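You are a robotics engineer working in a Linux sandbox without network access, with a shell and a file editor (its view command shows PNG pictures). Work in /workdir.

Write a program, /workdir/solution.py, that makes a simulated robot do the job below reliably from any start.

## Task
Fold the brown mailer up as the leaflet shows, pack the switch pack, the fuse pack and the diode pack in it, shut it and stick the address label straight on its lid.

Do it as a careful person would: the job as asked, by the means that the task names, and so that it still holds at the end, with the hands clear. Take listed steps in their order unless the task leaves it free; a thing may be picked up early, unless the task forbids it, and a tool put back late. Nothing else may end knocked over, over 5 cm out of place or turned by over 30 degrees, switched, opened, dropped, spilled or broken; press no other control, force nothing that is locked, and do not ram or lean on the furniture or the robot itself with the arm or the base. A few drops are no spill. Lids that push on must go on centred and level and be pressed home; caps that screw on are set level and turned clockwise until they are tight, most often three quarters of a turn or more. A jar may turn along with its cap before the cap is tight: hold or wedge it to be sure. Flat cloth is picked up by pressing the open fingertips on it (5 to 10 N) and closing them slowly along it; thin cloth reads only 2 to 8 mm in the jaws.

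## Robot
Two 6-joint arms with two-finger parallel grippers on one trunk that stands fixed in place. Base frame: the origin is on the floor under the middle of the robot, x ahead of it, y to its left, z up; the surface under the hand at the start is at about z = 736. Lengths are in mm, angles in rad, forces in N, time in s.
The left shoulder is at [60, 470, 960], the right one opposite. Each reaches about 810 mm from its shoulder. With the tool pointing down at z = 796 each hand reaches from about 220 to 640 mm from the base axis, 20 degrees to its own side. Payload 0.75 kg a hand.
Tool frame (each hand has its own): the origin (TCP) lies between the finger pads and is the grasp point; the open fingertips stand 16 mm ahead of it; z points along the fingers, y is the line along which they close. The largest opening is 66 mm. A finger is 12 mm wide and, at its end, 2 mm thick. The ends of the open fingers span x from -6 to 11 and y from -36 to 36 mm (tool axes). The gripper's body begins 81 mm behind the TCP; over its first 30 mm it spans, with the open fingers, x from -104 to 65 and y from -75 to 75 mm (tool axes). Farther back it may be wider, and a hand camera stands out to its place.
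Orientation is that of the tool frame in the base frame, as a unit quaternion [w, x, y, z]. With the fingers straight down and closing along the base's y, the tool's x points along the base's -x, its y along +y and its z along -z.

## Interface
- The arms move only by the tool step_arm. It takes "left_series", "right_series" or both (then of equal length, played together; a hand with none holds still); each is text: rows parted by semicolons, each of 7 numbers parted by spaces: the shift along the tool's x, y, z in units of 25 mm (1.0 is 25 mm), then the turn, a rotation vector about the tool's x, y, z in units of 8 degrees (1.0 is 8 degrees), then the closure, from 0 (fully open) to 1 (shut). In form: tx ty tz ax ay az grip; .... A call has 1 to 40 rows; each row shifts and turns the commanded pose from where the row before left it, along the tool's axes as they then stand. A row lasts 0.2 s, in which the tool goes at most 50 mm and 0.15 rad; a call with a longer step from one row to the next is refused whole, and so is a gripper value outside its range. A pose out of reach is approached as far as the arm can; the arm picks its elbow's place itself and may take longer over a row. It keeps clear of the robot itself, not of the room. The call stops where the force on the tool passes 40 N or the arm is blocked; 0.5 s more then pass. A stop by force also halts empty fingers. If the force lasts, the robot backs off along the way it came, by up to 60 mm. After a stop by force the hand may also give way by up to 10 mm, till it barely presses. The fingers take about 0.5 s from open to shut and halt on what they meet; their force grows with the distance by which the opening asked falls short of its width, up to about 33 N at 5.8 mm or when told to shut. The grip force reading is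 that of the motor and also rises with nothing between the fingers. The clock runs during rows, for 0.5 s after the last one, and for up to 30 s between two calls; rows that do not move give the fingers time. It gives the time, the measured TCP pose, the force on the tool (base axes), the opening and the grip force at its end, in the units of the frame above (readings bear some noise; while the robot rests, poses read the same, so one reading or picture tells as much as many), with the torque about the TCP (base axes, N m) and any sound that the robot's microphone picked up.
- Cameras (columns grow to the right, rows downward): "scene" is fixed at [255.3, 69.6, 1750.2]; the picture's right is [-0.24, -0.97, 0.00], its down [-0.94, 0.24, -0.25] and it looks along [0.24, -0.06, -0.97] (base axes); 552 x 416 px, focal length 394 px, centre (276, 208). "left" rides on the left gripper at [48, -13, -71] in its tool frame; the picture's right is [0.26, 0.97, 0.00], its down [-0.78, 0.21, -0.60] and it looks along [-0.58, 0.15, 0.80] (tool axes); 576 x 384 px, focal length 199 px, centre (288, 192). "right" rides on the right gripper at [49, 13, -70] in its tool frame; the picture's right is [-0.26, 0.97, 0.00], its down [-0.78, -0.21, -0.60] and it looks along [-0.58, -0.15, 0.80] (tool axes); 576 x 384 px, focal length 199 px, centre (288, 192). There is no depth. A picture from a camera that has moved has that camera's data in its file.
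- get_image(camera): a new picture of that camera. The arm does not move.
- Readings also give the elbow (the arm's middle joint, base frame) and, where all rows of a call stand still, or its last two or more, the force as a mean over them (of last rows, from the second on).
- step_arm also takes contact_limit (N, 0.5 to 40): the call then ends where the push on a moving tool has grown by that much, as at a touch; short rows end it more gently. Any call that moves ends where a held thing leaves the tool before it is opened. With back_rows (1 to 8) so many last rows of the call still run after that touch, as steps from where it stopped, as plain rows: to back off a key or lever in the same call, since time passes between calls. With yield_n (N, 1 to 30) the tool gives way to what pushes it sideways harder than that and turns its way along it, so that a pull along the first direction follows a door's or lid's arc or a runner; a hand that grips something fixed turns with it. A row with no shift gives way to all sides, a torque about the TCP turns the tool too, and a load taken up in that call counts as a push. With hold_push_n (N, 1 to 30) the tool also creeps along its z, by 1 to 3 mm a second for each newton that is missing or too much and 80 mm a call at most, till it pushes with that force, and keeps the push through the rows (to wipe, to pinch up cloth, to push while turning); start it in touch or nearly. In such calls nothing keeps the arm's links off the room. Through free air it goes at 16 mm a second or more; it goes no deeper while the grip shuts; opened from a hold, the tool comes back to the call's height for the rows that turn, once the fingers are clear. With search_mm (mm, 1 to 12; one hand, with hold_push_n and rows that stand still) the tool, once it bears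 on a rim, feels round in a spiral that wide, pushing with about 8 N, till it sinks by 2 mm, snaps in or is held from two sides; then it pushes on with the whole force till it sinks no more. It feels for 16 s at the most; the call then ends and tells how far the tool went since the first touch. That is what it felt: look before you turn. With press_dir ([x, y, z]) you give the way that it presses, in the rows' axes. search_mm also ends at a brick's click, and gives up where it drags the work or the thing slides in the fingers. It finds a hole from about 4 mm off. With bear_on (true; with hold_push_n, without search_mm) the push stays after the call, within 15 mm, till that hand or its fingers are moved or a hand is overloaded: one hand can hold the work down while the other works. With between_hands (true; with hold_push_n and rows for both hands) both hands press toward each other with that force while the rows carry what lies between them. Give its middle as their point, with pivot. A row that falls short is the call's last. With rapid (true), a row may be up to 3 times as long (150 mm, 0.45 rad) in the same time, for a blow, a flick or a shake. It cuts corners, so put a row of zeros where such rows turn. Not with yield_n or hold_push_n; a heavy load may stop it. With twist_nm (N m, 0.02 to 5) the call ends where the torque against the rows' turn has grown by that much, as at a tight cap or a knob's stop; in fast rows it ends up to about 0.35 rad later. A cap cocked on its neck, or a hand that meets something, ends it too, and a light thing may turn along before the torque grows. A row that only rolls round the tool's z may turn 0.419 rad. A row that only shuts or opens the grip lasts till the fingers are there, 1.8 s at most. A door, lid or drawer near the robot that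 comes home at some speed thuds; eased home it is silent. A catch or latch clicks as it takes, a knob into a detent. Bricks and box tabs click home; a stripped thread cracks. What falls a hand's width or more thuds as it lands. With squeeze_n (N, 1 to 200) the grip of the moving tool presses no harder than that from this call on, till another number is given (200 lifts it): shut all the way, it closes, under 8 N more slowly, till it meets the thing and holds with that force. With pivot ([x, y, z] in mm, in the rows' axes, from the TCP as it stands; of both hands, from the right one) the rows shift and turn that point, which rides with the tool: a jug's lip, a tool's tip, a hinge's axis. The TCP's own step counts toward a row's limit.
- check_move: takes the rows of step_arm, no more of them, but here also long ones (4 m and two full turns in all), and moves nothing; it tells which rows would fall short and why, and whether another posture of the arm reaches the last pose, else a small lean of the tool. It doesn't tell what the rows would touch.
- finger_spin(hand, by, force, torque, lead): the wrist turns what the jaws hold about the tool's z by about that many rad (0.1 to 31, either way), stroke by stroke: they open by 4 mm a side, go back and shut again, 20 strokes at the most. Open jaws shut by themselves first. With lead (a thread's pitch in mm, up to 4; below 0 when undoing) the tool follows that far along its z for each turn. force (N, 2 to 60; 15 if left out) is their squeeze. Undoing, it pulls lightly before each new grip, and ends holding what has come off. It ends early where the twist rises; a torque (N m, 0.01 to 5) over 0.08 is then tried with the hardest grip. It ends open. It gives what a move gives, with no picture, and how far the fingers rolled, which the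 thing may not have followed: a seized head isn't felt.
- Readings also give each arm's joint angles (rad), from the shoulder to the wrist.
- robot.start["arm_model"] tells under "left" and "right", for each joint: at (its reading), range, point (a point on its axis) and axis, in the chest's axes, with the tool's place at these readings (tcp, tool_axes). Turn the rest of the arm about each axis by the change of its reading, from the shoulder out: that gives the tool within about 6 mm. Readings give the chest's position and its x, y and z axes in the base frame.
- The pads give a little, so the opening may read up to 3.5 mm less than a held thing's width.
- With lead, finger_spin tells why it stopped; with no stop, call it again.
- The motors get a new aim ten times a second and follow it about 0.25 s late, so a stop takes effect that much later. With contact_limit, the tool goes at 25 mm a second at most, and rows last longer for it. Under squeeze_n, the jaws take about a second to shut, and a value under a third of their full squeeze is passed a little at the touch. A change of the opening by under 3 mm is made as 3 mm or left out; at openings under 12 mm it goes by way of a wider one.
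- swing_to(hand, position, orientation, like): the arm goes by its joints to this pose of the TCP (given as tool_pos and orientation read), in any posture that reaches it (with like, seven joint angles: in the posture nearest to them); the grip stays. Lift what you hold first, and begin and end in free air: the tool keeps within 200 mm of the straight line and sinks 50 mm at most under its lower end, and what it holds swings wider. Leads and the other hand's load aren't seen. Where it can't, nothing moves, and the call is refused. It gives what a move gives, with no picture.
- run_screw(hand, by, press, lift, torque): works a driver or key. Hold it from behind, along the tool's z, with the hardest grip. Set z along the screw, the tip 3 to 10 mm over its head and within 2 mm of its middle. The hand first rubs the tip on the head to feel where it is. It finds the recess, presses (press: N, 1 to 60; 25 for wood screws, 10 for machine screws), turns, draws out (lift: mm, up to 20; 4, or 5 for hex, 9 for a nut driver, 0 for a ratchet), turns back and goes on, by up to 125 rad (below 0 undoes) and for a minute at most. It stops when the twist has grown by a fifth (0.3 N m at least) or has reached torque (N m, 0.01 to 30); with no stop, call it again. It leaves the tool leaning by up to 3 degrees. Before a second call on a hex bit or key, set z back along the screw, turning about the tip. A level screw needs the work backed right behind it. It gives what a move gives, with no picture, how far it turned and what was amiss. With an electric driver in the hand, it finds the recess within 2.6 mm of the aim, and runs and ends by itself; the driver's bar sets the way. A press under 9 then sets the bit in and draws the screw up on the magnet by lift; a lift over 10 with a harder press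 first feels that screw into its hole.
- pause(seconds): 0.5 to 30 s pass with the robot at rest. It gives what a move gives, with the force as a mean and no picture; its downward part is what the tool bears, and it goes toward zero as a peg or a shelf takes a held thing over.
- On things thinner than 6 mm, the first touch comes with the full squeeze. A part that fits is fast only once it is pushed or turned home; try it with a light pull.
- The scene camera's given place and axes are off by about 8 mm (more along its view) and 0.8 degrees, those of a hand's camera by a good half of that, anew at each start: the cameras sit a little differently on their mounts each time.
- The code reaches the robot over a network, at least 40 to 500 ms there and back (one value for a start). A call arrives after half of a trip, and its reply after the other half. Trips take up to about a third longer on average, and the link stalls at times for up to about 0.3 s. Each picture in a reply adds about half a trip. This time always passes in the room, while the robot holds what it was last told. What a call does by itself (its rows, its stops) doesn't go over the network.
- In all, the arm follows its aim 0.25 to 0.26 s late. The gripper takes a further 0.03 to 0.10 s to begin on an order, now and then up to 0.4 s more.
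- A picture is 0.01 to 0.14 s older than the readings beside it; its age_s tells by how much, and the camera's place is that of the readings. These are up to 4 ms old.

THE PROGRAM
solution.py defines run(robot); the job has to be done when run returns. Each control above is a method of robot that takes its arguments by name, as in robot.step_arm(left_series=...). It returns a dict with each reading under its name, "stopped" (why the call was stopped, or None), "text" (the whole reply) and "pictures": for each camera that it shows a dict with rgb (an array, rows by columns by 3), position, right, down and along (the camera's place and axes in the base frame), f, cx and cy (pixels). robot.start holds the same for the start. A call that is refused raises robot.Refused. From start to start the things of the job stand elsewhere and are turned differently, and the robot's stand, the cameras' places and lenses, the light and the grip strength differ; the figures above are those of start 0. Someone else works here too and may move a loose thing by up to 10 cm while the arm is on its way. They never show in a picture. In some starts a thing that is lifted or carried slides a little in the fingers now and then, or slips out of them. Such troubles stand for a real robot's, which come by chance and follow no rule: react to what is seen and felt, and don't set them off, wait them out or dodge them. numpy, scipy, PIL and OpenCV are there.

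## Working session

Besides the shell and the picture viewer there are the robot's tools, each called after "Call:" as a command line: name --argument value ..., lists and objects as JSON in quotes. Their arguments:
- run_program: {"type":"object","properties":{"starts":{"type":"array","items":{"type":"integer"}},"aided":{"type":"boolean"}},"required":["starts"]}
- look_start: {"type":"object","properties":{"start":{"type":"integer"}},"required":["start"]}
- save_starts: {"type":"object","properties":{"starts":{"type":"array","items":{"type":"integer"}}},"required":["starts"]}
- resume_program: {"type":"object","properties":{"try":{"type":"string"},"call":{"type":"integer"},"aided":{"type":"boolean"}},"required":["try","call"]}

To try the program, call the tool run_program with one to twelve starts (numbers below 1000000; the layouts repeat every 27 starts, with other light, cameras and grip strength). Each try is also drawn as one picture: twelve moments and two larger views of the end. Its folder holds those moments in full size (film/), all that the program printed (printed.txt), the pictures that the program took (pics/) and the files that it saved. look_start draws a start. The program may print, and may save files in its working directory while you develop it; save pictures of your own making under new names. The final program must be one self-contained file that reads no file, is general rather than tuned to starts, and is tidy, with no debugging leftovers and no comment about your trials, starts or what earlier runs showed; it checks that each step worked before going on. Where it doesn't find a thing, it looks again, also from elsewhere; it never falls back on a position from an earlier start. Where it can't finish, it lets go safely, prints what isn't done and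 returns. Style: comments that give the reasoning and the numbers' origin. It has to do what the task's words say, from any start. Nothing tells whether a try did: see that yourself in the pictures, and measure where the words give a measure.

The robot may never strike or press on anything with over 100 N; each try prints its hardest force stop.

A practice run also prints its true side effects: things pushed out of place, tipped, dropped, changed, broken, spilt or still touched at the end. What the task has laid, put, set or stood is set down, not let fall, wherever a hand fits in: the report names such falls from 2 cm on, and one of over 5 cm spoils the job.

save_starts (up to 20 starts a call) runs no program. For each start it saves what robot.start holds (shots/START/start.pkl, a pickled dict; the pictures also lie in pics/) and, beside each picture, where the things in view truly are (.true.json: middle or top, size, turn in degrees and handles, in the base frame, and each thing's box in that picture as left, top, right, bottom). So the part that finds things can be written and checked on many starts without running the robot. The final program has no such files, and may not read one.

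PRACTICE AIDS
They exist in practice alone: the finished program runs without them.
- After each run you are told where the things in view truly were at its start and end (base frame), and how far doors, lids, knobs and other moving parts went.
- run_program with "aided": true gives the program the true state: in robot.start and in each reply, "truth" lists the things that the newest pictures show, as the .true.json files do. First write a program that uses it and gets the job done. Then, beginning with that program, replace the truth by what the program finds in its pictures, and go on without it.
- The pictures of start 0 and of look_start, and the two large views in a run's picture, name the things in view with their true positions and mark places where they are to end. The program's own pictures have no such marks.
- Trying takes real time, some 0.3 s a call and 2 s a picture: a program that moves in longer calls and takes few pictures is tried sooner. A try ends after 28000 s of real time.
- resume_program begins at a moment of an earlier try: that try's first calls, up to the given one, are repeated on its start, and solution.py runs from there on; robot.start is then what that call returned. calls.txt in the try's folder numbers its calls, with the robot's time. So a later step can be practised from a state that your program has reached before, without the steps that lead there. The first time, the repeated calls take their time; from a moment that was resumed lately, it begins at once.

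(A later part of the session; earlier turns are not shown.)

```bash
cd /workdir && for p in 096 097 098 099; do W=600 ./j.sh $p; done
```

```text
== 096_start0
495 951s STOP stopped in row 5 (left hand): the held thing left the tool; the commanded pose is now the measured one
507 972s perform lid6 Lw-4|Ro42 Lw-0|Ro65 Lw3|B82 Ro76 Rt69|RBe88 Ro85 Rt83 Ri4|RBe98 RFe104 Ro91 Rt68 Ri50|RBe89 RFe92 Rt78 Ri59|RFe89 Rt75 Ri87|Rt69 Ri111|Rt73 Ri107 Lw0|F81|lid0
471 roll right side in @475 -> F82 B82 RBe90 RFe90 Ro90 Rt72 Ri107
== 097_start1
292 477s perform B61 lid3|B78|B100|B130|B140 lid12 RBe-6|B123 lid3 RBe-1|B92|B82
215 fold back wall t D @250 -> B82
== 098_start2
174 276s perform B3 T3|F6 B8 T9|F12 B14 tip14 T14|B21 Lo3 tip21 T21|F16 B27 tip27 T27|F8 B4 Lo1 tip0 T4|F12 B16 tip16 T16|F16 B37 tip37 T37|B65 tip65 T65|B91 tip91 T91|F12 B61 tip61 T61|B41 tip41 T41
125 tip blank up D @145 -> F11 B39 tip39
== 099_start3
151 259s perform F6 B8 T8|F11 B14 tip14 T14|F14 B20 Ro3 Lo3 tip20 T20|B27 tip27 T27|F8 B4 tip0 T4|F11 B16 tip16 T16|F15 B39 tip39 T39|B65 tip65 T65|B90 tip90 T90|F12 B61 tip62 T62|B41 tip41 T41
118 tip blank up @122 -> F11 B39 tip39
```

```bash
cd /workdir && cat src/20_mailer.py src/65_handling.py
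```

```text
# ---------------------------------------------------------------------------
# The mailer
# ---------------------------------------------------------------------------
# Its frame lies on the table under the middle of the bottom, with x along the
# long side and y toward the lid.  The outlines are the die-cut shape of the
# flat blank in that frame.  Hinges lie halfway up the card, and their angles
# count from flat (0) toward the finished box (90).

CARD = 3.0
MID = CARD / 2
BOX_HEIGHT = 65.0
SIDES, ENDS = {'right': 1, 'left': -1}, {'back': 1, 'front': -1}

def opposite(side):
    return 'left' if side == 'right' else 'right'


Panel = namedtuple('Panel', 'parent hinge outward outline')


def mirrored(half):
    return half + [(-x, y) for x, y in half[::-1] if x]


def die_cut():
    panels = {}

    def add(name, parent, hinge, outward, outline, flip=(1, 1)):
        outline = np.array(outline, float) * flip
        if cv2.contourArea(outline.astype(np.float32), True) < 0:
            outline = outline[::-1]
        panels[name] = Panel(parent, np.r_[np.multiply(hinge, flip), MID],
                             np.r_[np.multiply(outward, flip), 0.0], outline)

    # The bottom's angle is how far the mailer is tipped up about its back edge.
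    add('bottom', None, (0, 51.5), (0, -1), mirrored([(83.2, -51.5), (83.2, 51.5)]))
    add('front wall', 'bottom', (0, -51.5), (0, -1),
        mirrored([(0, -103.3), (7.5, -106.2), (11.3, -114.3), (80, -114.3), (80, -51.5)]))
    add('back wall', 'bottom', (0, 51.5), (0, 1), mirrored([(80, 51.5), (80, 114.5)]))
    add('lid', 'back wall', (0, 114.5), (0, 1), mirrored([(72.3, 114.5), (72.3, 213.8)]))
    add('tuck', 'lid', (0, 213.8), (0, 1),
        mirrored([(67.5, 213.8), (67.5, 251), (64.9, 261), (57.5, 268.3), (47.5, 271)]))
    for side, sx in SIDES.items():
        for end, sy in ENDS.items():
            add(f'{side} {end} ear', f'{end} wall', (80, 83), (1, 0),
                [(80, 54.8), (124.5, 54.8), (127.5, 58), (127.5, 96.5), (102.5, 111.2), (80, 112.5)], (sx, sy))
        add(f'{side} outer wall', 'bottom', (83.2, 0), (1, 0),
            [(83.2, -53), (146.4, -53), (146.4, 53), (83.2, 53)], (sx, 1))
        add(f'{side} wall top', f'{side} outer wall', (146.4, 0), (1, 0),
            [(146.4, -49.5), (153, -49.5), (153, 49.5), (146.4, 49.5)], (sx, 1))
        add(f'{side} inner wall', f'{side} wall top', (153, 0), (1, 0),
            [(153, -49), (215, -46), (215, 46), (153, 49)], (sx, 1))
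        add(f'{side} wing', 'lid', (72.3, 163), (1, 0),
            [(72.3, 116.9), (88, 121.3), (98, 127), (112.3, 140.6), (125.9, 159.4), (125.9, 188.9),
             (72.3, 208.3)], (sx, 1))
    return panels


PANELS = die_cut()
NAMES = list(PANELS)


def hinge_axis(name):
    return np.cross(PANELS[name].outward, Z)


def carried_by(name):
    """The panel and all that hang on it."""
    return [name] + [n for child in NAMES if PANELS[child].parent == name for n in carried_by(child)]


def edge_samples(spacing=4.0):
    """Points along every panel's outline: their panel, place and outward normal."""
    rows = []
    for index, panel in enumerate(PANELS.values()):
        for a, b in zip(panel.outline, np.roll(panel.outline, -1, 0)):
            count = int(norm(b - a) / spacing)
            along = unit(b - a)
            rows += [[index, *(a + (b - a) * (k + 1) / (count + 1)), MID, along[1], -along[0], 0]
                     for k in range(count)]
    rows = np.array(rows)
    return rows[:, 0].astype(int), rows[:, 1:4], rows[:, 4:]


def panel_chart(scale=2, reach=280):
    """A function that tells which panel a point of the flat blank is on (-1: none)."""
    chart = np.zeros((2 * reach * scale,) * 2, np.uint8)
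    for index, panel in enumerate(PANELS.values()):
        cv2.fillPoly(chart, [np.rint((panel.outline + reach) * scale).astype(np.int32)], index + 1)

    def lookup(points):
        cell = np.clip(np.rint((points[..., :2] + reach) * scale), 0, len(chart) - 1).astype(int)
        return chart[cell[..., 1], cell[..., 0]].astype(int) - 1
    return lookup


def hull_sides(outline):
    """The outward normals of a convex hull's sides, and a point on each."""
    hull = cv2.convexHull(outline.astype(np.float32))[:, 0]
    hull = np.c_[hull, np.zeros(len(hull))]
    return unit(np.cross(np.roll(hull, -1, 0) - hull, Z)), hull


EDGE_PANEL, EDGE_POINT, EDGE_NORMAL = edge_samples()
panel_at = panel_chart()
PANEL_SIDES = {name: hull_sides(panel.outline) for name, panel in PANELS.items()}


class Mailer:
    """Where the mailer lies and how far each of its hinges is bent."""

    def __init__(self, pose=np.eye(4), angles=None):
        self.pose = pose
        self.angles = {**dict.fromkeys(NAMES, 0.0), **(angles or {})}
        self.frame = {None: pose}
        for name, panel in PANELS.items():
            self.frame[name] = self.frame[panel.parent] @ turn(hinge_axis(name), self.angles[name], panel.hinge)
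        self.frames = np.array([self.frame[name] for name in NAMES])

    def at(self, pose):
        return Mailer(pose, self.angles)

    def bent(self, angles):
        return Mailer(self.pose, {**self.angles, **dict(angles)})

    def slope(self, name):
        """The sum of the hinges' angles from the bottom out to this panel."""
        return self.angles[name] + self.slope(PANELS[name].parent) if name else 0.0

    def locked(self, side):
        """Whether this side's wall is rolled in all the way."""
        return self.slope(f'{side} inner wall') > 255

    @property
    def shut(self):
        return self.slope('lid') > 172

    def corners(self, name):
        outline = PANELS[name].outline
        return apply(self.frame[name], np.c_[outline, np.full(len(outline), MID)])

    def cast(self, eye, points):
        """For rays from the eye through the points: the first panel hit (-1: none)
        and how far behind the point that is."""
        back = inverse(self.frames)
        start = apply(back, eye)[:, None]
        ray = (points - eye) @ self.frames[:, :3, :3]
        share = (MID - start[..., 2]) / np.where(abs(ray[..., 2]) < 1e-9, 1e-9, ray[..., 2])
        hit = panel_at(start + share[..., None] * ray) == np.arange(len(NAMES))[:, None]
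        share = np.where(hit & (share > 0), share, np.inf)
        first = share.min(0)
        return np.where(first < np.inf, share.argmin(0), -1), (first - 1) * norm(points - eye)

    def distance(self, points, names=NAMES):
        """From each point to the nearest of these panels; it comes out a little short off their corners."""
        flat = np.ascontiguousarray(points.reshape(-1, 3).T, np.float32)
        nearest = np.full(flat.shape[1], np.inf, np.float32)
        for name in names:
            normals, corners = PANEL_SIDES[name]
            normals = rotate(self.frame[name], np.vstack([Z, normals]))
            offsets = dot(normals, apply(self.frame[name], np.vstack([MID * Z, corners])))
            beyond = np.float32(normals) @ flat - np.float32(offsets)[:, None]
            nearest = np.minimum(nearest, np.maximum(abs(beyond[0]) - MID, 0) ** 2 + beyond[1:].max(0, initial=0) ** 2)
        return np.sqrt(nearest).reshape(points.shape[:-1])
# ---------------------------------------------------------------------------
# Handling the mailer
# ---------------------------------------------------------------------------

# Card grips the table about as hard as it is pressed on it, and a fingertip grips card a little better.
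DRAGGING_FORCE = 13.0


class Handler(Bench):
    def keys(self, part):
        """A part's keys in the room, for the mailer as it is known now."""
        pose = self.mailer.pose if part.anchor is None else part.anchor
        return [key._replace(tool=pose @ key.tool, push=rotate(pose, key.push))
                for key in part.stroke.single(part.way, self.shape)]

    def path(self, part, keys):
        path = Path(part.arm)
        for key in keys:
            path.line(key.tool, key.speed, fingertip(part.stroke.ways.finger[part.way], key.gap), key.gap, key.push)
            path.wait(key.wait)
        return path

    def approach(self, parts):
        """Bring the hands to their first keys.  Tells whether the mailer is still as it was."""
        firsts = {part.arm: self.keys(part)[0] for part in parts}
        self.travel({**{arm: (PARKED, OPEN) for arm in self.rig.arms},
                     **{arm: (arm.solve(key.tool), key.gap) for arm, key in firsts.items()}})
        before = self.mailer
        self.look(*firsts)
        return (Stations.apart(before.pose, self.mailer.pose) < 12
                and all(abs(before.angles[name] - self.mailer.angles[name]) < 10 for name in NAMES))

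    def engage(self, task, later=(), together=0):
        """Make ready for a task.  Gives the arms' parts."""
        parts = self.arrange(task, later, together)
        if not self.approach(parts):
            raise Setback('the mailer has moved')
        return parts

    def arrange(self, task, later=(), together=0):
        """Slide the mailer, if need be, to where the task and later ones can be done."""
        goal, shunned = None, []
        for _ in range(14):
            cost, parts = cast_task(self.room, self.rig.arms, task, self.mailer.pose)
            later, tasks = itertools.tee(later)
            if cost > 7 or goal is not None or any(cast_task(self.room, self.rig.arms, other, self.mailer.pose)[0] > 7
                                                   for other in itertools.islice(tasks, together)):
                stations = Stations(self.room, self.rig.arms, self.mailer, shunned)
                arrived = goal is not None and Stations.apart(stations.start, stations.poses[goal]) < 14
                if goal is None or stations.effort[goal] == np.inf or (arrived and not parts):
                    later, tasks = itertools.tee(later)
                    goal = stations.best_for(itertools.chain([task], tasks), self.random)
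                if not parts or Stations.apart(stations.start, stations.poses[goal]) > 14:
                    track = stations.track(goal)
                    if not self.slide(track):
                        goal, shunned = None, shunned + [track[:3][-1]]
                    continue
            return parts
        raise Setback('the mailer does not get to where it can be worked on')

    def reach_in(self, *parts):
        """The first two keys of a stroke are free of the card, so the aim can be corrected there."""
        for k, within in enumerate((4.0, 2.0)):
            self.rig.move(*[self.path(part, [self.keys(part)[k]]).wait() for part in parts])
            self.rig.settle(*[part.arm for part in parts], within=within)

    def take_hold(self, *parts):
        """Go as far as the third key.  The arms are stiff: if a push is to have the force meant,
        it has to be reckoned from the height at which the tip truly came to rest."""
        self.reach_in(*parts)
        self.rig.move(*[self.path(part, [self.keys(part)[2]]) for part in parts])
        pushing = [part.arm for part in parts if part.arm.push.any()]
        for arm in pushing:
            arm.trim[:3] = 0
        self.rig.move(*[Path(arm).by(Z * (apply(arm.tool(), TIP) - apply(arm.tool(arm.q), TIP))) for arm in pushing])

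    def lift_off(self, *arms, gap=None):
        """Take the load off where the hands are, open them if a gap is given, and draw them back."""
        self.rig.move(*[Path(arm).through([arm.joints()], push=NO_PUSH).wait(gap=gap).wait(0.6 if gap else 0).by(8 * Z, 40)
                        .line(shift(25 * Z) @ arm.tool() @ shift(-20 * Z)) for arm in arms])

    def let_go(self, arm):
        """Note that a hand has opened from its load."""
        arm.load, self.rig.squeeze = None, FULL_SQUEEZE

    def slide(self, track):
        """Slide the mailer along the track as far as one hold allows.  Tells whether there was a hold."""
        carry, parts, track = self.hold_for(track)
        if parts and self.approach(parts):
            carry(parts, np.concatenate([[self.mailer.pose], track[1:]]))
            self.look(*[part.arm for part in parts])
        return bool(parts)

    def hold_for(self, track):
        """The hold with which the mailer gets farthest: how it is used, its parts and its stretch of the track."""
        arms, shape = self.rig.arms, self.shape
        holds = [(self.tow, Task([stroke]), [arm], track) for stroke in handles(shape) for arm in arms[::-1]]
        spots, spread, middle = drag_spots(shape)
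        if len(spots):
            both = Task([pressing(shape, spots, push=-DRAGGING_FORCE * Z)] * 2, no_nearer_than(spread))
            # One fingertip can shift the mailer but not turn it.
            one = Task([pressing(shape, [middle], push=-DRAGGING_FORCE * Z)])
            straight = np.r_[True, np.cumprod(abs(wrap(yaw_of(track[1:]) - yaw_of(track[1]))) < 5) > 0]
            holds += [(self.drag, both, arms, track)]
            holds += [(self.drag, one, [arm], pose_of(track[0, :3, :3], track[straight, :3, 3])) for arm in arms]
        holds = [hold for hold in holds if not any(arm.load for arm in hold[2])]
        costs = [[holding_costs(self.room, *part, poses) for part in zip(users, task.strokes)] for _, task, users, poses in holds]
        for limit, least in ((5, min(len(track), 4)), (20, 2)):
            for count, ((carry, task, users, poses), cost) in itertools.product(range(len(track), least - 1, -1), zip(holds, costs)):
                if count <= len(poses) and Stations.apart(poses[0], poses[count - 1]) > 12:
                    cost, parts = pair_up(users, task, [c[count - 1] for c in cost], poses[:count][::-3])
                    if cost < limit:
                        return carry, parts, poses[:count]
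        return None, None, track

    def drag(self, parts, track):
        """Drag the blank by the friction of fingertips, looking after every few steps whether it still follows."""
        self.take_hold(*parts)
        holds = {arm: inverse(track[0]) @ arm.tool(arm.q) for arm, *_ in parts}
        poses = Stations.in_steps(track, 10)
        for first in range(0, len(poses) - 1, 6):
            leg, paths = poses[first:first + 7], [Path(arm) for arm in holds]
            for path, hold in zip(paths, holds.values()):
                for q, ahead in zip(path.arm.solve(leg[1:] @ hold), unit(np.diff(apply(leg @ hold, TIP), axis=0))):
                    path.through([q], push=DRAGGING_FORCE * (0.5 * ahead - Z))
            self.rig.move(*paths)
            self.mailer = self.mailer.at(leg[-1])
            self.look(*holds)
            if max(norm(apply(self.mailer.pose @ hold, TIP) - apply(arm.tool(), TIP)) for arm, hold in holds.items()) > 14:
                break
        self.lift_off(*holds)

    def tow(self, parts, track):
        """Take the mailer along by a flap.  That is lifted a little, so that the arm's sag does not press it on the table."""
        (part,), rig = parts, self.rig
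        arm, keys = part.arm, self.keys(part)
        self.reach_in(part)
        tools = Stations.in_steps(track, 14) @ inverse(track[0]) @ keys[2].tool
        rig.move(self.path(part, keys[2:3]).by(4 * Z, 20).through(arm.solve(shift(4 * Z) @ tools)).by(-4 * Z, 20))
        self.mailer = self.mailer.at(track[-1])
        rig.move(self.path(part, self.keys(part)[3:]))

    def recover(self):
        """After a setback: let go, get clear and look afresh."""
        for arm in self.rig.arms:
            tip = apply(arm.tool(), TIP)
            if self.mailer.distance(tip) < arm.gap / 2 + 10 or tip[2] < self.rig.table_z + 40:
                self.lift_off(arm, gap=max(arm.gap, 20 * (tip[2] > self.rig.table_z + 20)))
        self.park()
        self.look()

    def perform(self, parts, lift=0):
        """Make the first part's stroke while the other hand, if it has a part, holds the mailer."""
        worker, *holders = parts
        self.take_hold(*holders)
        holds = [self.keys(holder)[2] for holder in holders]
        for hold in holds:
            self.mailer = self.mailer.bent(hold.shape.angles)
            self.look(worker.arm)
        if lift:
            self.rig.move(*[Path(holder.arm).wait(push=NO_PUSH).by(lift * Z, 40) for holder in holders])
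        self.take_hold(worker)
        if lift:
            self.rig.move(*[Path(holder.arm).by(-lift * Z, 30).wait(0.4, push=hold.push) for holder, hold in zip(holders, holds)])
        keys = self.keys(worker)
        found = worker.arm.tool(worker.arm.q) @ inverse(keys[2].tool)
        self.rig.move(self.path(worker, [key._replace(tool=found @ key.tool) for key in keys[3:]]))
        for holder in holders:
            self.lift_off(holder.arm, gap=holder.stroke.keys[0].gap)
```

```bash
cd /workdir && cat src/55_strokes.py
```

```text
# ---------------------------------------------------------------------------
# Strokes: what a hand does, told in the mailer's frame
# ---------------------------------------------------------------------------
# A stroke can be made in many ways, with the hand leaning this way or that.
# All of them are worked out together, so that the arms can take their pick.

DOWN = turn(Y, 180)
BOTH = (1, -1)
ALL_ROUND = np.arange(0, 360, 15)
TIPPING = 28.0  # lifting the front wall by that much leaves room for a fingertip under the sides

# axes: the tool's orientation.  spot: where it touches, on the flat blank.  finger: the
# one that touches (+-1, along the tool's y).  follow: the share of a panel's turn that the tool makes too.
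Ways = namedtuple('Ways', 'axes spot finger follow cost')
# A pose on a stroke, for each way.  shape is how the mailer is bent by then;
# the hand has to be clear of all its panels but those named in touching.
Key = namedtuple('Key', 'tool gap shape touching speed push wait', defaults=((), 60.0, NO_PUSH, 0.0))


def leaning(azimuth, elevation, roll):
    """The orientation that has the wrist in this direction from the tip.  At roll 180
    the big camera is uppermost; at 90 the finger +1 is, at 270 the finger -1."""
    return turn(Z, azimuth) @ turn(Y, 90 - np.asarray(elevation)) @ DOWN @ turn(Z, -np.asarray(roll))


def all_ways(spots, azimuths, elevations, rolls, fingers=(1,), follows=(0,)):
    spot, azimuth, elevation, roll, finger, follow = map(np.array, zip(*itertools.product(
        spots, azimuths, elevations, rolls, fingers, follows)))
    return Ways(leaning(azimuth, elevation, roll), spot.astype(float), finger, follow, np.zeros(len(spot)))


def some(ways, index):
    return Ways(*(values[index] for values in ways))


def fingertip(finger, gap):
    return TIP + np.multiply.outer(finger, Y) * gap / 2


def touching(axes, finger, gap, point, toward):
    """The tool pose in which the fingertip's corner that leads in this direction is at the point."""
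    lead = np.clip(8 * rotate(inverse(axes), toward), -1, 1)
    return placed(axes, fingertip(finger, gap) + lead * (np.ptp(TIP_X) / 2, 0 if gap else 1.5, 0), point)


def backed_off(key, back=30.0, up=12.0):
    return key._replace(tool=shift(up * Z) @ key.tool @ shift(-back * Z), speed=100.0, push=NO_PUSH, wait=0.0)


class Stroke:
    """The ways in which keys_for(shape, ways) leaves the hand clear of table and mailer.
    The first two keys are free of the card; the third touches it or takes hold.
    Each of the variants gives other angles that some hinges may take meanwhile.
    toll(arm, ways, stations) gives further costs, by station and way."""

    def __init__(self, shape, ways, keys_for, variants=(), picking=False, toll=None):
        self.keys_for, self.picking, self.toll = keys_for, picking, toll
        keys = keys_for(shape, ways)
        room, alive = np.full((2, len(ways.cost)), np.inf), np.arange(len(ways.cost))
        varied = [key._replace(shape=key.shape.bent(angles)) for key in keys[2:] for angles in variants]
        for key in keys[len(keys) // 2:] + keys[:len(keys) // 2] + varied:
            hand = hand_balls(key.gap)
            balls = moved_balls(key.tool[alive], hand)
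            gaps = np.minimum(key.shape.distance(balls[..., :3], [n for n in NAMES if n not in key.touching]) - hand[:, 3],
                              1.5 * (balls[..., 2] - hand[:, 3]))
            # The farther from the tips, the less sure is a ball's place relative to the card.
            # The first key is reached at speed and before a close look.
            shares = (gaps - 10) / 6 if key is keys[0] else (gaps + 1) / (np.minimum(0.17 * (TIP_Z - hand[:, 2]), 20) + 1)
            room[:, alive] = np.minimum(room[:, alive], [part.min(1) for part in np.split(shares, [20], 1)])
            alive = alive[room[:, alive].min(0) > 0.3]
        # A finger that brushes the card does less harm than the hand's body.
        self.ways = some(ways._replace(cost=ways.cost + [2, 5] @ np.maximum([[1.0], [1.25]] - room, 0) ** 2), alive)
        self.keys = [key._replace(tool=key.tool[alive]) for key in keys]

    def thinned(self, count):
        """A copy with no more than that many ways, cheap ones by preference."""
        kept = np.argsort(self.ways.cost + np.random.default_rng(0).uniform(0, 3, len(self.ways.cost)))[:count]
        thin = copy.copy(self)
        thin.ways, thin.keys = some(self.ways, kept), [key._replace(tool=key.tool[kept]) for key in self.keys]
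        return thin

    def single(self, index, shape):
        """The keys of one way, for the mailer's shape as it is known now."""
        return [key._replace(tool=key.tool[0]) for key in self.keys_for(shape, some(self.ways, [index]))]


def pressing(shape, spots, variants=(), push=-18 * Z):
    """The shut fingertips come down on one of these spots (in the mailer's frame)."""
    def keys_for(shape, ways):
        on = Key(touching(ways.axes, 1, 0, ways.spot, -Z), 0, shape, speed=12, push=push, wait=0.2)
        return [backed_off(on, 20, 25), backed_off(on, 0, 6), on]

    ways = all_ways(spots, ALL_ROUND[::2], (43, 54, 68), (90, 135, 180, 225, 270))
    return Stroke(shape, ways, keys_for, variants)


def flap_length(name):
    panel = PANELS[name]
    return ((panel.outline - panel.hinge[:2]) @ panel.outward[:2]).max()


def spots_on(name, out, along, z=0.0):
    """Points of the blank that far out from a panel's hinge and along it; z = 0 is the underside."""
    panel = PANELS[name]
    return [panel.hinge * LEVEL + o * panel.outward + a * hinge_axis(name) + z * Z
            for o in np.atleast_1d(out) for a in along]


def astride(name, spots, skews, pitches=(0,), finger=-1):
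    """Ways in which the hand points at a flat panel's hinge from outside, with a finger toward each face.
    The upper (1) or the lower (-1) finger does the work.  follow is how far the hand is pitched up about the hinge."""
    outward = PANELS[name].outward
    ways = all_ways(spots, heading(outward) + np.array(skews), [0], (90, 270), follows=pitches)
    return ways._replace(finger=finger * np.sign(ways.axes[:, 2, 1]), cost=3 + 3 * ways.axes[:, :3, 2] @ outward)


def on_the_way(shape, goals, step=18.0):
    """The shapes from this one through each of the goals, no more than a step apart in the sum of their angles."""
    shapes = [shape]
    for goal in goals:
        start = shapes[-1]
        count = int(sum(abs(angle - start.angles[n]) for n, angle in goal.items()) / step) + 1
        shapes += [start.bent({n: start.angles[n] + (angle - start.angles[n]) * k / count for n, angle in goal.items()})
                   for k in range(1, count + 1)]
    return shapes


def raising(shape, name, along, goal, lift, shove, then=()):
    """Raise a flap that lies flat to the goal, at one of these places along its cut edge, which takes the force lift.
    If further goals are given, the finger lets go, slips under the flap and carries it on to them.

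    No finger gets under card on a table.  But a steep finger that stands on the table and presses its pad
    against the cut edge carries it up by friction.  The blank yields to that push, and the arm falls back
    by some mm now and then; so the finger goes on shoving the blank toward the other hand while it rises."""
    outward, axis = PANELS[name].outward, hinge_axis(name)

    def keys_for(shape, ways):
        def key(bent, out, up=0.0, pitch=ways.follow, overlap=0.0, push=NO_PUSH, **more):
            frame = np.eye(4) if bent is shape else bent.frame[name]
            point = apply(frame, ways.spot - overlap * outward) + out * outward + up * Z
            return Key(touching(turn(axis, pitch) @ ways.axes, ways.finger, OPEN, point, -Z), OPEN, bent, (name,),
                       push=rotate(frame, push), **more)

        press, shapes = -shove * outward, on_the_way(shape, [goal], 13)[1:]
        near = key(shape, 5, 6)
        keys = [backed_off(near, 20, 15), near, key(shape, 3.5, push=-4 * Z, speed=12, wait=0.2),
                key(shape, 0, push=press / 4 - 3 * Z, speed=8), key(shape, -2, push=press - 2 * Z, speed=4, wait=0.4)]
        keys += [key(bent, -2 - 8 * k / len(shapes), push=press + lift * Z, speed=25) for k, bent in enumerate(shapes, 1)]
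        keys.append(key(shapes[-1], 10, 5))
        if then:
            keys += [key(shape, 12, 8, 48), *(key(shape, out, 0, 48, push=-3 * Z, speed=25) for out in (12, -20))]
            keys += [key(bent, -6, 0, 48, 16, speed=100) for bent in on_the_way(shape, then, 36)[1:]]
            keys += [keys[-3], keys[-5]]
        return keys + [backed_off(keys[-1], 25, 10)]

    ways = astride(name, spots_on(name, flap_length(name), along, 0.6), (-24, -12, 0, 12, 24), (66, 74, 82))
    return Stroke(shape, ways._replace(cost=6 * ways.cost + (ways.follow < 70)), keys_for)


def under_edge(shape, name, ways, axes, face, gap=OPEN):
    """The tool pose in which a finger bears on a flap's underside with its tip at the way's spot; or, while
    the finger's face (given as a direction toward the tip) leans over the flap, with that face on the flap's edge."""
    panel, frame = PANELS[name], shape.frame[name]
    overlap = flap_length(name) - (ways.spot - panel.hinge) @ panel.outward
    face = rotate(inverse(frame), face)
    lean = np.maximum(np.arctan2(-face[:, 2], -face @ panel.outward), 0)[:, None]
    point = ways.spot + overlap[:, None] * ((1 - np.cos(lean)) * panel.outward - np.sin(lean) * Z)
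    return touching(axes, ways.finger, gap, apply(frame, point), frame[:3, 2])


def tipped(shape):
    """How the mailer hangs when its front wall is lifted by TIPPING."""
    angle = np.degrees(np.arcsin(TIPPING / flap_length('bottom')))
    return shape.bent({'bottom': angle, 'front wall': 90 - angle})


def scooping(shape, name, along, hinge, goal, rest):
    """A finger slips under a flap while the mailer is tipped, and bends the hinge to the goal and back to rest."""
    outward, axis = PANELS[name].outward, hinge_axis(name)

    def keys_for(shape, ways):
        def key(angle, **more):
            bent, pitch = shape.bent({hinge: angle}), turn(axis, 36 + ways.follow * angle)
            return Key(under_edge(bent, name, ways, pitch @ ways.axes, rotate(pitch, -outward)), OPEN, bent, (name, hinge), **more)

        under = Key(touching(key(0).tool, ways.finger, OPEN, ways.spot + 10 * outward + 6 * Z, -Z), OPEN, tipped(shape), (name,), 40)
        near = under._replace(tool=shift(20 * outward) @ under.tool)
        arc = [key(angle) for angle in (*np.linspace(20, goal, 6), (goal + rest) / 2, rest)]
        return [backed_off(near, 20, 15), near, under, *arc, backed_off(arc[-1])]

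    spots = spots_on(name, flap_length(name) - 20, along)
    return Stroke(shape, astride(name, spots, range(-36, 37, 12), (0, 0.12, 0.25)), keys_for)


def rolling(shape, names, along, stages):
    """Take the corner of a flap that is bent to an L between the fingers.  The lower finger slips under its
    foot while the mailer is tipped and sets that upright; then the hand swings over the top and shuts.
    Last it tilts inward, which shears the inner wall down and its tab into the slot.
    A stage gives the hinges' angles, the hand's pitch, how far the finger reaches past the corner, and the opening."""
    foot = names[0]
    outward, axis = PANELS[foot].outward, hinge_axis(foot)
    sandwich = [*names, *(n for n in NAMES if n.endswith('ear'))]

    def keys_for(shape, ways):
        def key(angles, pitch, depth, gap, **more):
            bent = shape.bent(dict(zip(names, angles)))
            point = apply(bent.frame[foot], ways.spot - depth * (outward + max(-cosd(pitch), 0) * Z))
            return Key(placed(turn(axis, pitch) @ ways.axes, fingertip(ways.finger, gap), point), gap, bent, sandwich, **more)

        arc = [key(*stage, speed=60 if stage[1] < 90 else 14) for stage in stages]
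        # The hand comes in level and nearly shut, so that the upper finger meets the flap low down and stays outside it.
        near = key(stages[0][0], 44, 0, 18)
        near = near._replace(tool=shift(60 * outward) @ near.tool, shape=shape)
        if arc[0].shape.angles[foot] == 0:
            # Tipping lifts a flat side most near the front.
            near, arc[0] = (k._replace(tool=shift(7 * Z - (ways.spot + 22) * Y) @ k.tool, shape=tipped(k.shape)) for k in (near, arc[0]))
        angles, _, depth, gap = stages[-1]
        if sum(angles) < 270:
            return [backed_off(near, 15, 10), near, *arc, backed_off(arc[-1], 45, 0)]
        shut, tilted = (key(angles, pitch, depth, gap, speed=14, wait=1.0)._replace(gap=0.0) for pitch in (87, 100))
        off = arc[-1]._replace(gap=30.0, speed=60)
        return [backed_off(near, 15, 10), near, *arc, shut, *2 * [tilted, tilted._replace(gap=30.0, wait=0.6)], off, backed_off(off, 85, 0)]

    return Stroke(shape, astride(foot, spots_on(foot, flap_length(foot), along), range(-36, 37, 4)), keys_for)


def doubling(shape, name, ways, goals, dwell):
    """Fold a flap over toward its parent, from the side of the fold: one finger pushes it round through these goals,
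    the other stays just behind the parent.  follow is how far the hand turns."""
    base = PANELS[name].parent

    def keys_for(shape, ways):
        def key(bent):
            left = goals[-1][name] - bent.angles[name]
            frame = bent.frame[base] @ turn(hinge_axis(name), -np.clip(0.6 * left - 6, 0, ways.follow))
            axes, across = frame @ ways.axes, frame[:, :3, 2]
            height = apply(inverse(bent.frame[base]) @ bent.frame[name], ways.spot[0])[2]
            gap = np.clip(height / (across[0] @ bent.frame[base][:3, 2]), 0, OPEN)
            return Key(under_edge(bent, name, ways, axes, axes[:, :3, 2] - FINGER_TAPER * across, gap), gap, bent, (name, base), 30)

        arc = [key(bent) for bent in on_the_way(shape, goals, 24)]
        near = backed_off(arc[0], 8, 0)
        # The finger that pushed gives way to the flap; the other stays.
        off = arc[-1]._replace(tool=arc[-1].tool @ shift(np.outer(ways.finger, Y) * (OPEN - arc[-1].gap) / 3 - 8 * Z), gap=OPEN)
        return [backed_off(near), near, *arc[:-1], arc[-1]._replace(wait=dwell), off, backed_off(off, 65, 0)._replace(speed=50)]

    return Stroke(shape, ways, keys_for)


def shutting(shape, stages):
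    """Take the corner of lid and tuck flap between the fingertips and lead both through these pairs of angles.
    Then the front finger swings clear, and the other presses the lid home."""
    def keys_for(shape, ways):
        def key(lid, tuck, pitch, gap, inset, **more):
            bent = shape.bent({'lid': lid, 'tuck': tuck})
            tool = placed(turn(X, -pitch) @ ways.axes, fingertip(ways.finger, gap), ways.spot - inset * Y)
            return Key(bent.frame['lid'] @ tool, gap, bent, ('lid', 'tuck'), **{'speed': 35, **more})

        # Either tip bears this far from the corner, as long as the hand opens wide enough.
        insets = [min(40, 29 / cosd(tuck / 2)) for _, tuck in stages]
        arc = [key(lid, tuck, 90 - tuck / 2, 2 * inset * cosd(tuck / 2) + CARD * sind(tuck / 2), inset)
               for (lid, tuck), inset in zip(stages, insets)]
        home = [key(stages[-1][0] + 3, 104, 58, OPEN, 36), key(79, 98, 70, OPEN, 30), key(90, 90, 80, OPEN, 26)]
        near = backed_off(arc[0], 8, 0)
        return [backed_off(near), near, *arc, *home, home[-1]._replace(push=-14 * Z, wait=2.0), backed_off(home[-1], 60)]

    return Stroke(shape, astride('tuck', spots_on('tuck', 0, (-30, 0, 30)), range(-40, 41, 10)), keys_for)


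def sweeping(shape, name, ways, hinge, goal, dwell, rest, rubbing, haste=1.0, slide_to=np.inf, force=0.0, heel=0.0, variants=()):
    """The shut fingers push a panel's underside until the hinge is bent to the goal, dwell, and ease off to rest.
    Meanwhile the hand tips about the mailer's x, haste times faster than the panel, and its tips slide on the panel
    until they are slide_to from its hinge.  They bear with their very end, or with their flank as far back as heel."""
    def keys_for(shape, ways):
        now, panel = shape.angles[hinge], PANELS[name]
        slide = np.outer(np.minimum(slide_to - (ways.spot - panel.hinge) @ panel.outward, 0), panel.outward)

        def key(angle, off=0.0, out=True):
            bent, share = shape.bent({hinge: angle}), (angle - now) / (goal - now)
            frame = bent.frame[name]
            axes = turn(X, ways.follow * min(haste * share, 1)) @ ways.axes
            point = apply(frame, ways.spot + (min(1.5 * share, 1) if out else 1) * slide - (off + FINGER_TAPER * heel) * Z)
            return Key(touching(axes, 1, 0, point, frame[:3, 2]) @ shift(heel * Z), 0, bent, rubbing,
                       push=force * share * (not off) * frame[:3, 2])

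        arc = [key(angle) for angle in np.linspace(now, goal, 9)[1:]]
        home = [key(angle, out=False) for angle in np.linspace(goal, rest, 4)[1:-1]] + [key(rest, 6, False)]
        return [backed_off(key(now, 20), 40), key(now, 6), *arc[:-1], arc[-1]._replace(wait=dwell), *home, backed_off(home[-1])]

    return Stroke(shape, ways, keys_for, variants)


def pinching(shape, name, spots, goals=(), dwell=0.0, rubbing=(), push=NO_PUSH, upright=()):
    """Take a flap by its faces, lead it through these goals, dwelling at the last but one, and let go.
    No second hand is needed: the table takes the hinge's moment under the rest of the blank."""
    def keys_for(shape, ways):
        def key(bent, gap=0.0, **more):
            return Key(bent.frame[name] @ placed(ways.axes, TIP, ways.spot), gap, bent, (name, *rubbing), **more)

        # The hand cannot lie flatter than 38 degrees; a lower flap is scooped up by the closing fingers.
        lack = max(38 - shape.slope(name), 0)
        held = shape.bent({name: shape.angles[name] + lack})
        keys = [key(held, min(32 + 1.6 * lack, OPEN))._replace(shape=shape, touching=()),
                key(held.bent(upright), speed=30, wait=1.0, push=push)]
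        for goal in goals:
            if goal is goals[-1]:
                keys[-1] = keys[-1]._replace(wait=keys[-1].wait + dwell)
            keys += map(key, on_the_way(keys[-1].shape, [goal])[1:])
        keys.append(key(keys[-1].shape, 36 if goals else keys[0].gap, wait=0.6))
        return [backed_off(keys[0], 40, 5), *keys, backed_off(keys[-1], 40, 5)]

    return Stroke(shape, astride(name, spots, np.arange(-50, 51, 12.5)), keys_for)


def handles(shape):
    """The pinches by which the mailer can be towed."""
    grips = {'front wall': spots_on('front wall', 42, (-55, -28, 28, 55), MID)}
    for side in SIDES:
        if shape.locked(side):
            grips[f'{side} outer wall'] = spots_on(f'{side} outer wall', 45, (-25, 0, 25), 4.8)
        elif shape.slope(f'{side} outer wall') < 10:
            grips[f'{side} inner wall'] = spots_on(f'{side} inner wall', 42, (-28, 0, 28), MID)
    # Friction in its hinge leaves the front wall the more upright, the more it was held so.
    upright = {'front wall': 88} if shape.angles['front wall'] > 60 else {}
    return [pinching(shape, name, spots, upright=upright) for name, spots in grips.items() if shape.slope(name) > 16]
```

```bash
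cd /workdir && cat src/35_arms.py | sed -n 95,236p; cat dev/tr4.py; python3 dev/tr4.py 096_start0 484 508 | cut -c1-220
```

```text
    """Rows for one arm, built up from where it was last sent."""

    def __init__(self, arm):
        self.arm, self.rows = arm, []
        self.last = Row(arm.q, arm.gap, arm.push)

    def through(self, joints, gap=None, push=None):
        """Opening and push change evenly on the way."""
        first = self.last
        gap, push = first.gap if gap is None else gap, first.push if push is None else np.asarray(push)
        for k, q in enumerate(joints, 1):
            share = k / len(joints)
            self.last = Row(q, first.gap + (gap - first.gap) * share, first.push + (push - first.push) * share)
            self.rows.append(self.last)
        return self

    def line(self, tool, speed=100.0, point=TIP, gap=None, push=None):
        start = self.arm.tool(self.last.q)
        rows = max(norm(apply(tool, point) - apply(start, point)) / (speed * ROW_SECONDS),
                   norm(twist_of(inverse(start) @ tool)[:3]) / 0.1)
        joints = self.arm.solve(between(start, tool, np.linspace(0, 1, int(rows) + 2)[1:], point))
        if joint_margin(joints).min() < -0.06 or abs(np.diff([self.last.q, *joints], axis=0)).max() > 0.6:
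            raise Setback(f'the {self.arm.name} arm cannot follow a line')
        return self.through(joints, gap, push)

    def by(self, offset, speed=100.0, **changes):
        return self.line(shift(offset) @ self.arm.tool(self.last.q), speed, **changes)

    def wait(self, seconds=ROW_SECONDS, **changes):
        return self.through([self.last.q] * round(seconds / ROW_SECONDS), **changes)


def joint_line(a, b):
    """Joints from a (left out) to b, in steps of at most 35 mm and 0.13 rad of the tool."""
    tools = forward(np.zeros(3), np.linspace(a, b, 13))
    steps = twist_of(inverse(tools[:-1]) @ tools[1:])
    rows = 12 * max(norm(steps[:, :3]).max() / 0.13, norm(steps[:, 3:]).max() / 35)
    return np.linspace(a, b, int(max(rows, abs(b - a).max() / 0.2)) + 2)[1:]


class Rig:
    """The robot's two arms and three cameras."""

    def __init__(self, robot):
        self.robot = robot
        self.left, self.right = self.arms = [Arm(name, robot.start) for name in SHOULDER]
        self.scene_pose = camera_pose(robot.start['pictures']['scene'])
        self.table_colours = {}
        self.table_z = 736.0  # from the robot's description; calibration replaces it
        self.clicks, self.squeeze = 0, FULL_SQUEEZE
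        self.resynchronise()

    def other(self, arm):
        return self.right if arm is self.left else self.left

    def take(self, reply):
        for arm in self.arms:
            arm.reply = reply
        self.clicks += 'click' in reply.get('heard', '')

    def move(self, *paths):
        """Play the paths of one or both arms together."""
        paths = [path for path in paths if path.rows]
        if not paths:
            return
        for path in paths:
            joints, gaps, _ = map(np.array, zip(*path.rows))
            tools = path.arm.tool(joints)
            if (apply(tools, TIP)[:, 2] - abs(tools[:, 2, 1]) * gaps / 2).min() < self.table_z - 6:
                raise Setback('a move would have led into the table')
        # The last row is given twice, so that the arm is at rest when it is read.
        count, rows = max(len(path.rows) for path in paths) + 1, {path.arm: path.rows for path in paths}
        self.play([[(arm.command(rows[arm][:k + 1][-1]) if arm in rows else arm.sent, arm.gap) for arm in self.arms]
                   for k in range(count)])
        for arm in self.arms:
            # The pads give, so the opening may read 3.5 mm less than the load's width.
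            if arm.load and arm.reading('gripper_width') < arm.load.width - 5:
                name, arm.load = arm.load.name, None
                raise Setback(f'the {name} is not in the hand')

    def play(self, commands):
        """Send commands, each a pose and an opening for either arm, as rows that are short enough."""
        while commands:
            series, sources = ([], []), []
            while commands and len(sources) < CALL_ROWS:
                sources.append(commands)
                steps = np.array([twist_of(inverse(arm.sent) @ pose) for arm, (pose, _) in zip(self.arms, commands[0])])
                parts = int(max(norm(steps[:, :3]).max() / ROW_TURN, norm(steps[:, 3:]).max() / ROW_SHIFT)) + 1
                for arm, step, (_, gap), rows in zip(self.arms, steps / parts, commands[0], series):
                    numbers = (*step[3:] / 25, *np.degrees(step[:3]) / 8, np.clip(1 - gap / OPEN, 0, 1))
                    rows.append(' '.join(f'{number:.6f}' for number in numbers))
                    arm.sent = arm.sent @ nudge(step)
                commands = commands[1:] if parts == 1 else commands
            reply = self.robot.step_arm(left_series=';'.join(series[0]), right_series=';'.join(series[1]),
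                                        squeeze_n=self.squeeze)
            self.take(reply)
            if reply['stopped'] or 'out of reach' in reply['text']:
                self.resynchronise()
                # Card that brushes both fingers counts as a thing held and lost; the move can go on from there.
                brushed = re.search(r'row (\d+).*held thing left', reply['stopped'] or '')
                if not brushed:
                    for arm in self.arms:
                        arm.restart()
                    raise Setback(f"a move was cut short ({str(reply['stopped'] or 'out of reach')[:60]})")
                commands = sources[:int(brushed[1])][-1]

    def resynchronise(self):
        """Rows are relative, so the commanded pose has to be known.  A swing to where the tool is sets it."""
        for arm in self.arms:
            arm.sent = arm.reported()
            try:
                self.take(self.robot.swing_to(
                    hand=arm.name, position=arm.sent[:3, 3].tolist(), like=arm.reading('joint angles').tolist(),
                    orientation=np.roll(Rotation.from_matrix(arm.sent[:3, :3]).as_quat(), 1).tolist()))
            except self.robot.Refused:
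                pass

    def pause(self, seconds):
        self.take(self.robot.pause(seconds=seconds))

    def settle(self, *arms, within=0.8):
        """In free air: correct what friction has left of the last move."""
        for _ in range(6):
            paths = []
            for arm in arms:
                goal, now = arm.q, arm.joints()
                if norm(apply(arm.tool(now), TIP) - apply(arm.tool(goal), TIP)) > within:
                    # Joints within a count of their encoders are left alone.  About half of an error is chance.
                    off = (goal - now) * (abs(goal - now) > [0.0012, 0.0012, 0.0015, 0.004, 0.003, 0.01])
                    arm.q, arm.trim = goal - off, np.clip(arm.trim + off / 2, -0.02, 0.02)
                    paths.append(Path(arm).through([goal]))
            if not paths:
                return
            self.move(*paths)

    def view(self, arm=None):
        """A new picture from an arm's camera, or from the scene camera."""
        name = arm.name if arm else 'scene'
        picture = self.robot.get_image(camera=name)['pictures'][name]
        if name not in self.table_colours:
            self.table_colours[name] = table_colour(picture)
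        return View(picture, arm.tool() @ arm.mount if arm else self.scene_pose, self.table_colours[name])
"""tr4.py run first last : both fingertips in the TRUE mailer frame (yaw only), forces, widths, changed angles"""
import sys,pickle; sys.path.insert(0,'/workdir'); from solution import *
h=open(f'/workdir/runs/{sys.argv[1]}/log.pkl','rb'); a,b=map(int,sys.argv[2:4]); old={}
while True:
    try: e=pickle.load(h)
    except EOFError: break
    if not a<=e['n']<=b or e['call']=='get_image': continue
    m,A=e['true']; P=e['mailer'][0]; T=lying(*m['centre'][:2],P[2,3],m['yaw']); o=[]
    for n in ('left','right'):
        sent,q,sense,push,zero,trim,foot,mount=e['cmd'][n]
        rep=pose_of(Rotation.from_quat(np.roll(e[n+'_orientation'],-1)).as_matrix(),e[n+'_tool_pos'])
        tool=foot@forward(SHOULDER[n],backward(SHOULDER[n],rep)+zero); want=foot@forward(SHOULDER[n],q)
        I=lambda v:','.join('%d'%round(x) for x in v)
        if norm(apply(inverse(P)@tool,TIP))<300: o.append(f"{n[0]} {I(apply(inverse(P)@tool,TIP))} e{I(rotate(inverse(P),apply(tool,TIP)-apply(want,TIP)))} f{I(rotate(inverse(P),e[n+'_wrist_force']))} w{e[n+'_gripper_width']:.0f}")
    D=inverse(P)@T
    print(e['n'],f"M{I(D[:2,3])},{m['centre'][2]-P[2,3]:.0f}/{yaw_of(D):.0f}/{m['tilt']:.0f}",*o,*[f'{SHORT[k]}{v:.0f}' for k,v in A.items() if old and abs(v-old[k])>1.5]); old=A
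485 M4,-2,4/0/1 l 207,-13,54 e0,1,3 f-5,-10,-6 w18 r -98,63,124 e-1,-1,0 f-4,8,11 w2
486 M4,-2,4/0/1 l 196,-9,29 e-1,3,-1 f5,6,6 w18 r -98,62,124 e-1,-1,0 f-4,7,9 w2
487 M4,-2,4/0/1 l 197,-10,29 e1,2,-1 f2,4,-4 w18 r -98,62,124 e-1,-1,0 f-5,7,10 w2
488 M4,-2,4/0/1 l 196,-11,30 e0,1,0 f2,4,-4 w18 r -98,62,124 e-1,-1,0 f-3,7,10 w2
489 M1,-5,4/-3/1 l 144,-13,34 e25,-1,-1 f9,7,7 w33 r -98,62,124 e-1,-1,0 f-3,7,9 w2 Ro42 Lw-0
490 M-6,-10,2/-6/0 l 120,-16,40 e1,-4,4 f9,6,9 w41 r -98,62,125 e-1,-1,1 f-2,7,9 w2 Ro65 Lw3
491 M-7,-11,2/-7/0 l 77,-14,67 e-5,10,-33 f4,1,2 w49 r -98,62,125 e-1,-1,1 f-3,7,9 w2 B82 RBe86 Ro76 Rt69
492 M-7,-11,2/-7/0 l 63,-15,60 e-20,9,-41 f11,10,4 w49 r -98,62,125 e-1,-1,1 f-3,6,9 w2 RBe88 Ro85 Rt83 Ri4
493 M-7,-11,2/-7/0 l 59,-15,47 e-24,9,-54 f17,12,4 w49 r -98,62,125 e-1,-1,1 f-2,6,10 w2 RBe98 RFe104 Ro91 Rt68 Ri50
494 M-7,-11,2/-7/0 l 62,-15,40 e-20,8,-61 f-21,-14,0 w36 r -98,62,125 e-1,-1,1 f-3,7,9 w2 RBe89 RFe92 Ro89 Rt78 Ri59
495 M-8,-11,2/-7/0 l 68,-16,30 e-14,8,-71 f17,12,1 w24 r -98,62,125 e-1,-1,1 f-1,3,2 w2 RFe89 Rt75 Ri87
496 M-8,-10,2/-7/0 l 69,-14,26 e-14,10,-75 f5,4,3 w24 r -98,62,125 e-1,-1,1 f-2,2,2 w2 Ri89
497 M-8,-10,2/-7/0 l 69,-14,26 e-14,10,-75 f5,5,3 w24 r -98,62,125 e-1,-1,1 f0,0,6 w2
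498 M-7,-12,2/-6/1 l 75,-14,27 e-8,9,-74 f-18,-12,1 w9 r -99,60,125 e-1,-3,1 f-1,-2,4 w2 Rt69 Ri111
499 M-5,-11,2/-5/0 l 77,-13,26 e-6,11,-75 f18,12,8 w9 r -98,60,125 e-1,-3,1 f0,-3,5 w2 Rt71 Ri109 Lw1
500 M-5,-10,2/-4/0 l 78,-11,26 e-5,13,-75 f18,14,6 w10 r -98,59,125 e-1,-4,1 f0,-2,6 w2 Rt73 Ri107
501 M-4,-10,2/-4/0 l 86,-12,16 e3,12,-85 f23,15,3 w30 r -98,60,125 e-1,-4,1 f0,-2,6 w2
502 M1,-9,3/-1/1 l 83,-11,16 e1,13,-85 f-10,-7,6 w10 r -98,60,124 e-1,-3,0 f1,-3,3 w2 B82 Lw-2
503 M1,-9,3/-1/1 l 87,-11,13 e4,13,-88 f17,12,2 w30 r -98,60,124 e-1,-3,0 f-1,-2,4 w2
504 M2,-8,3/-1/1 l 76,-21,44 e-6,3,-57 f-19,-13,-6 w30 r -98,61,124 e-1,-3,0 f0,-2,5 w2
505 M2,-8,3/-1/1 l 83,-25,105 e0,-1,4 f2,2,-7 w30 r -98,61,124 e-1,-2,0 f0,-2,5 w2
506 M0,-8,2/-1/0 l 83,-25,105 e0,-1,4 f1,1,-7 w30 r -98,60,124 e18,-2,-33 f-1,3,4 w32 lid0
507 M0,-8,2/-1/0 l 83,-25,105 e0,-1,4 f1,1,-7 w30 r -117,62,156 e-1,0,-1 f6,-9,-7 w32
508 M0,-8,2/-1/0 l 83,-25,105 e0,-1,4 f2,1,-6 w30 r -77,-49,159 e-3,0,3 f2,-4,3 w66
```

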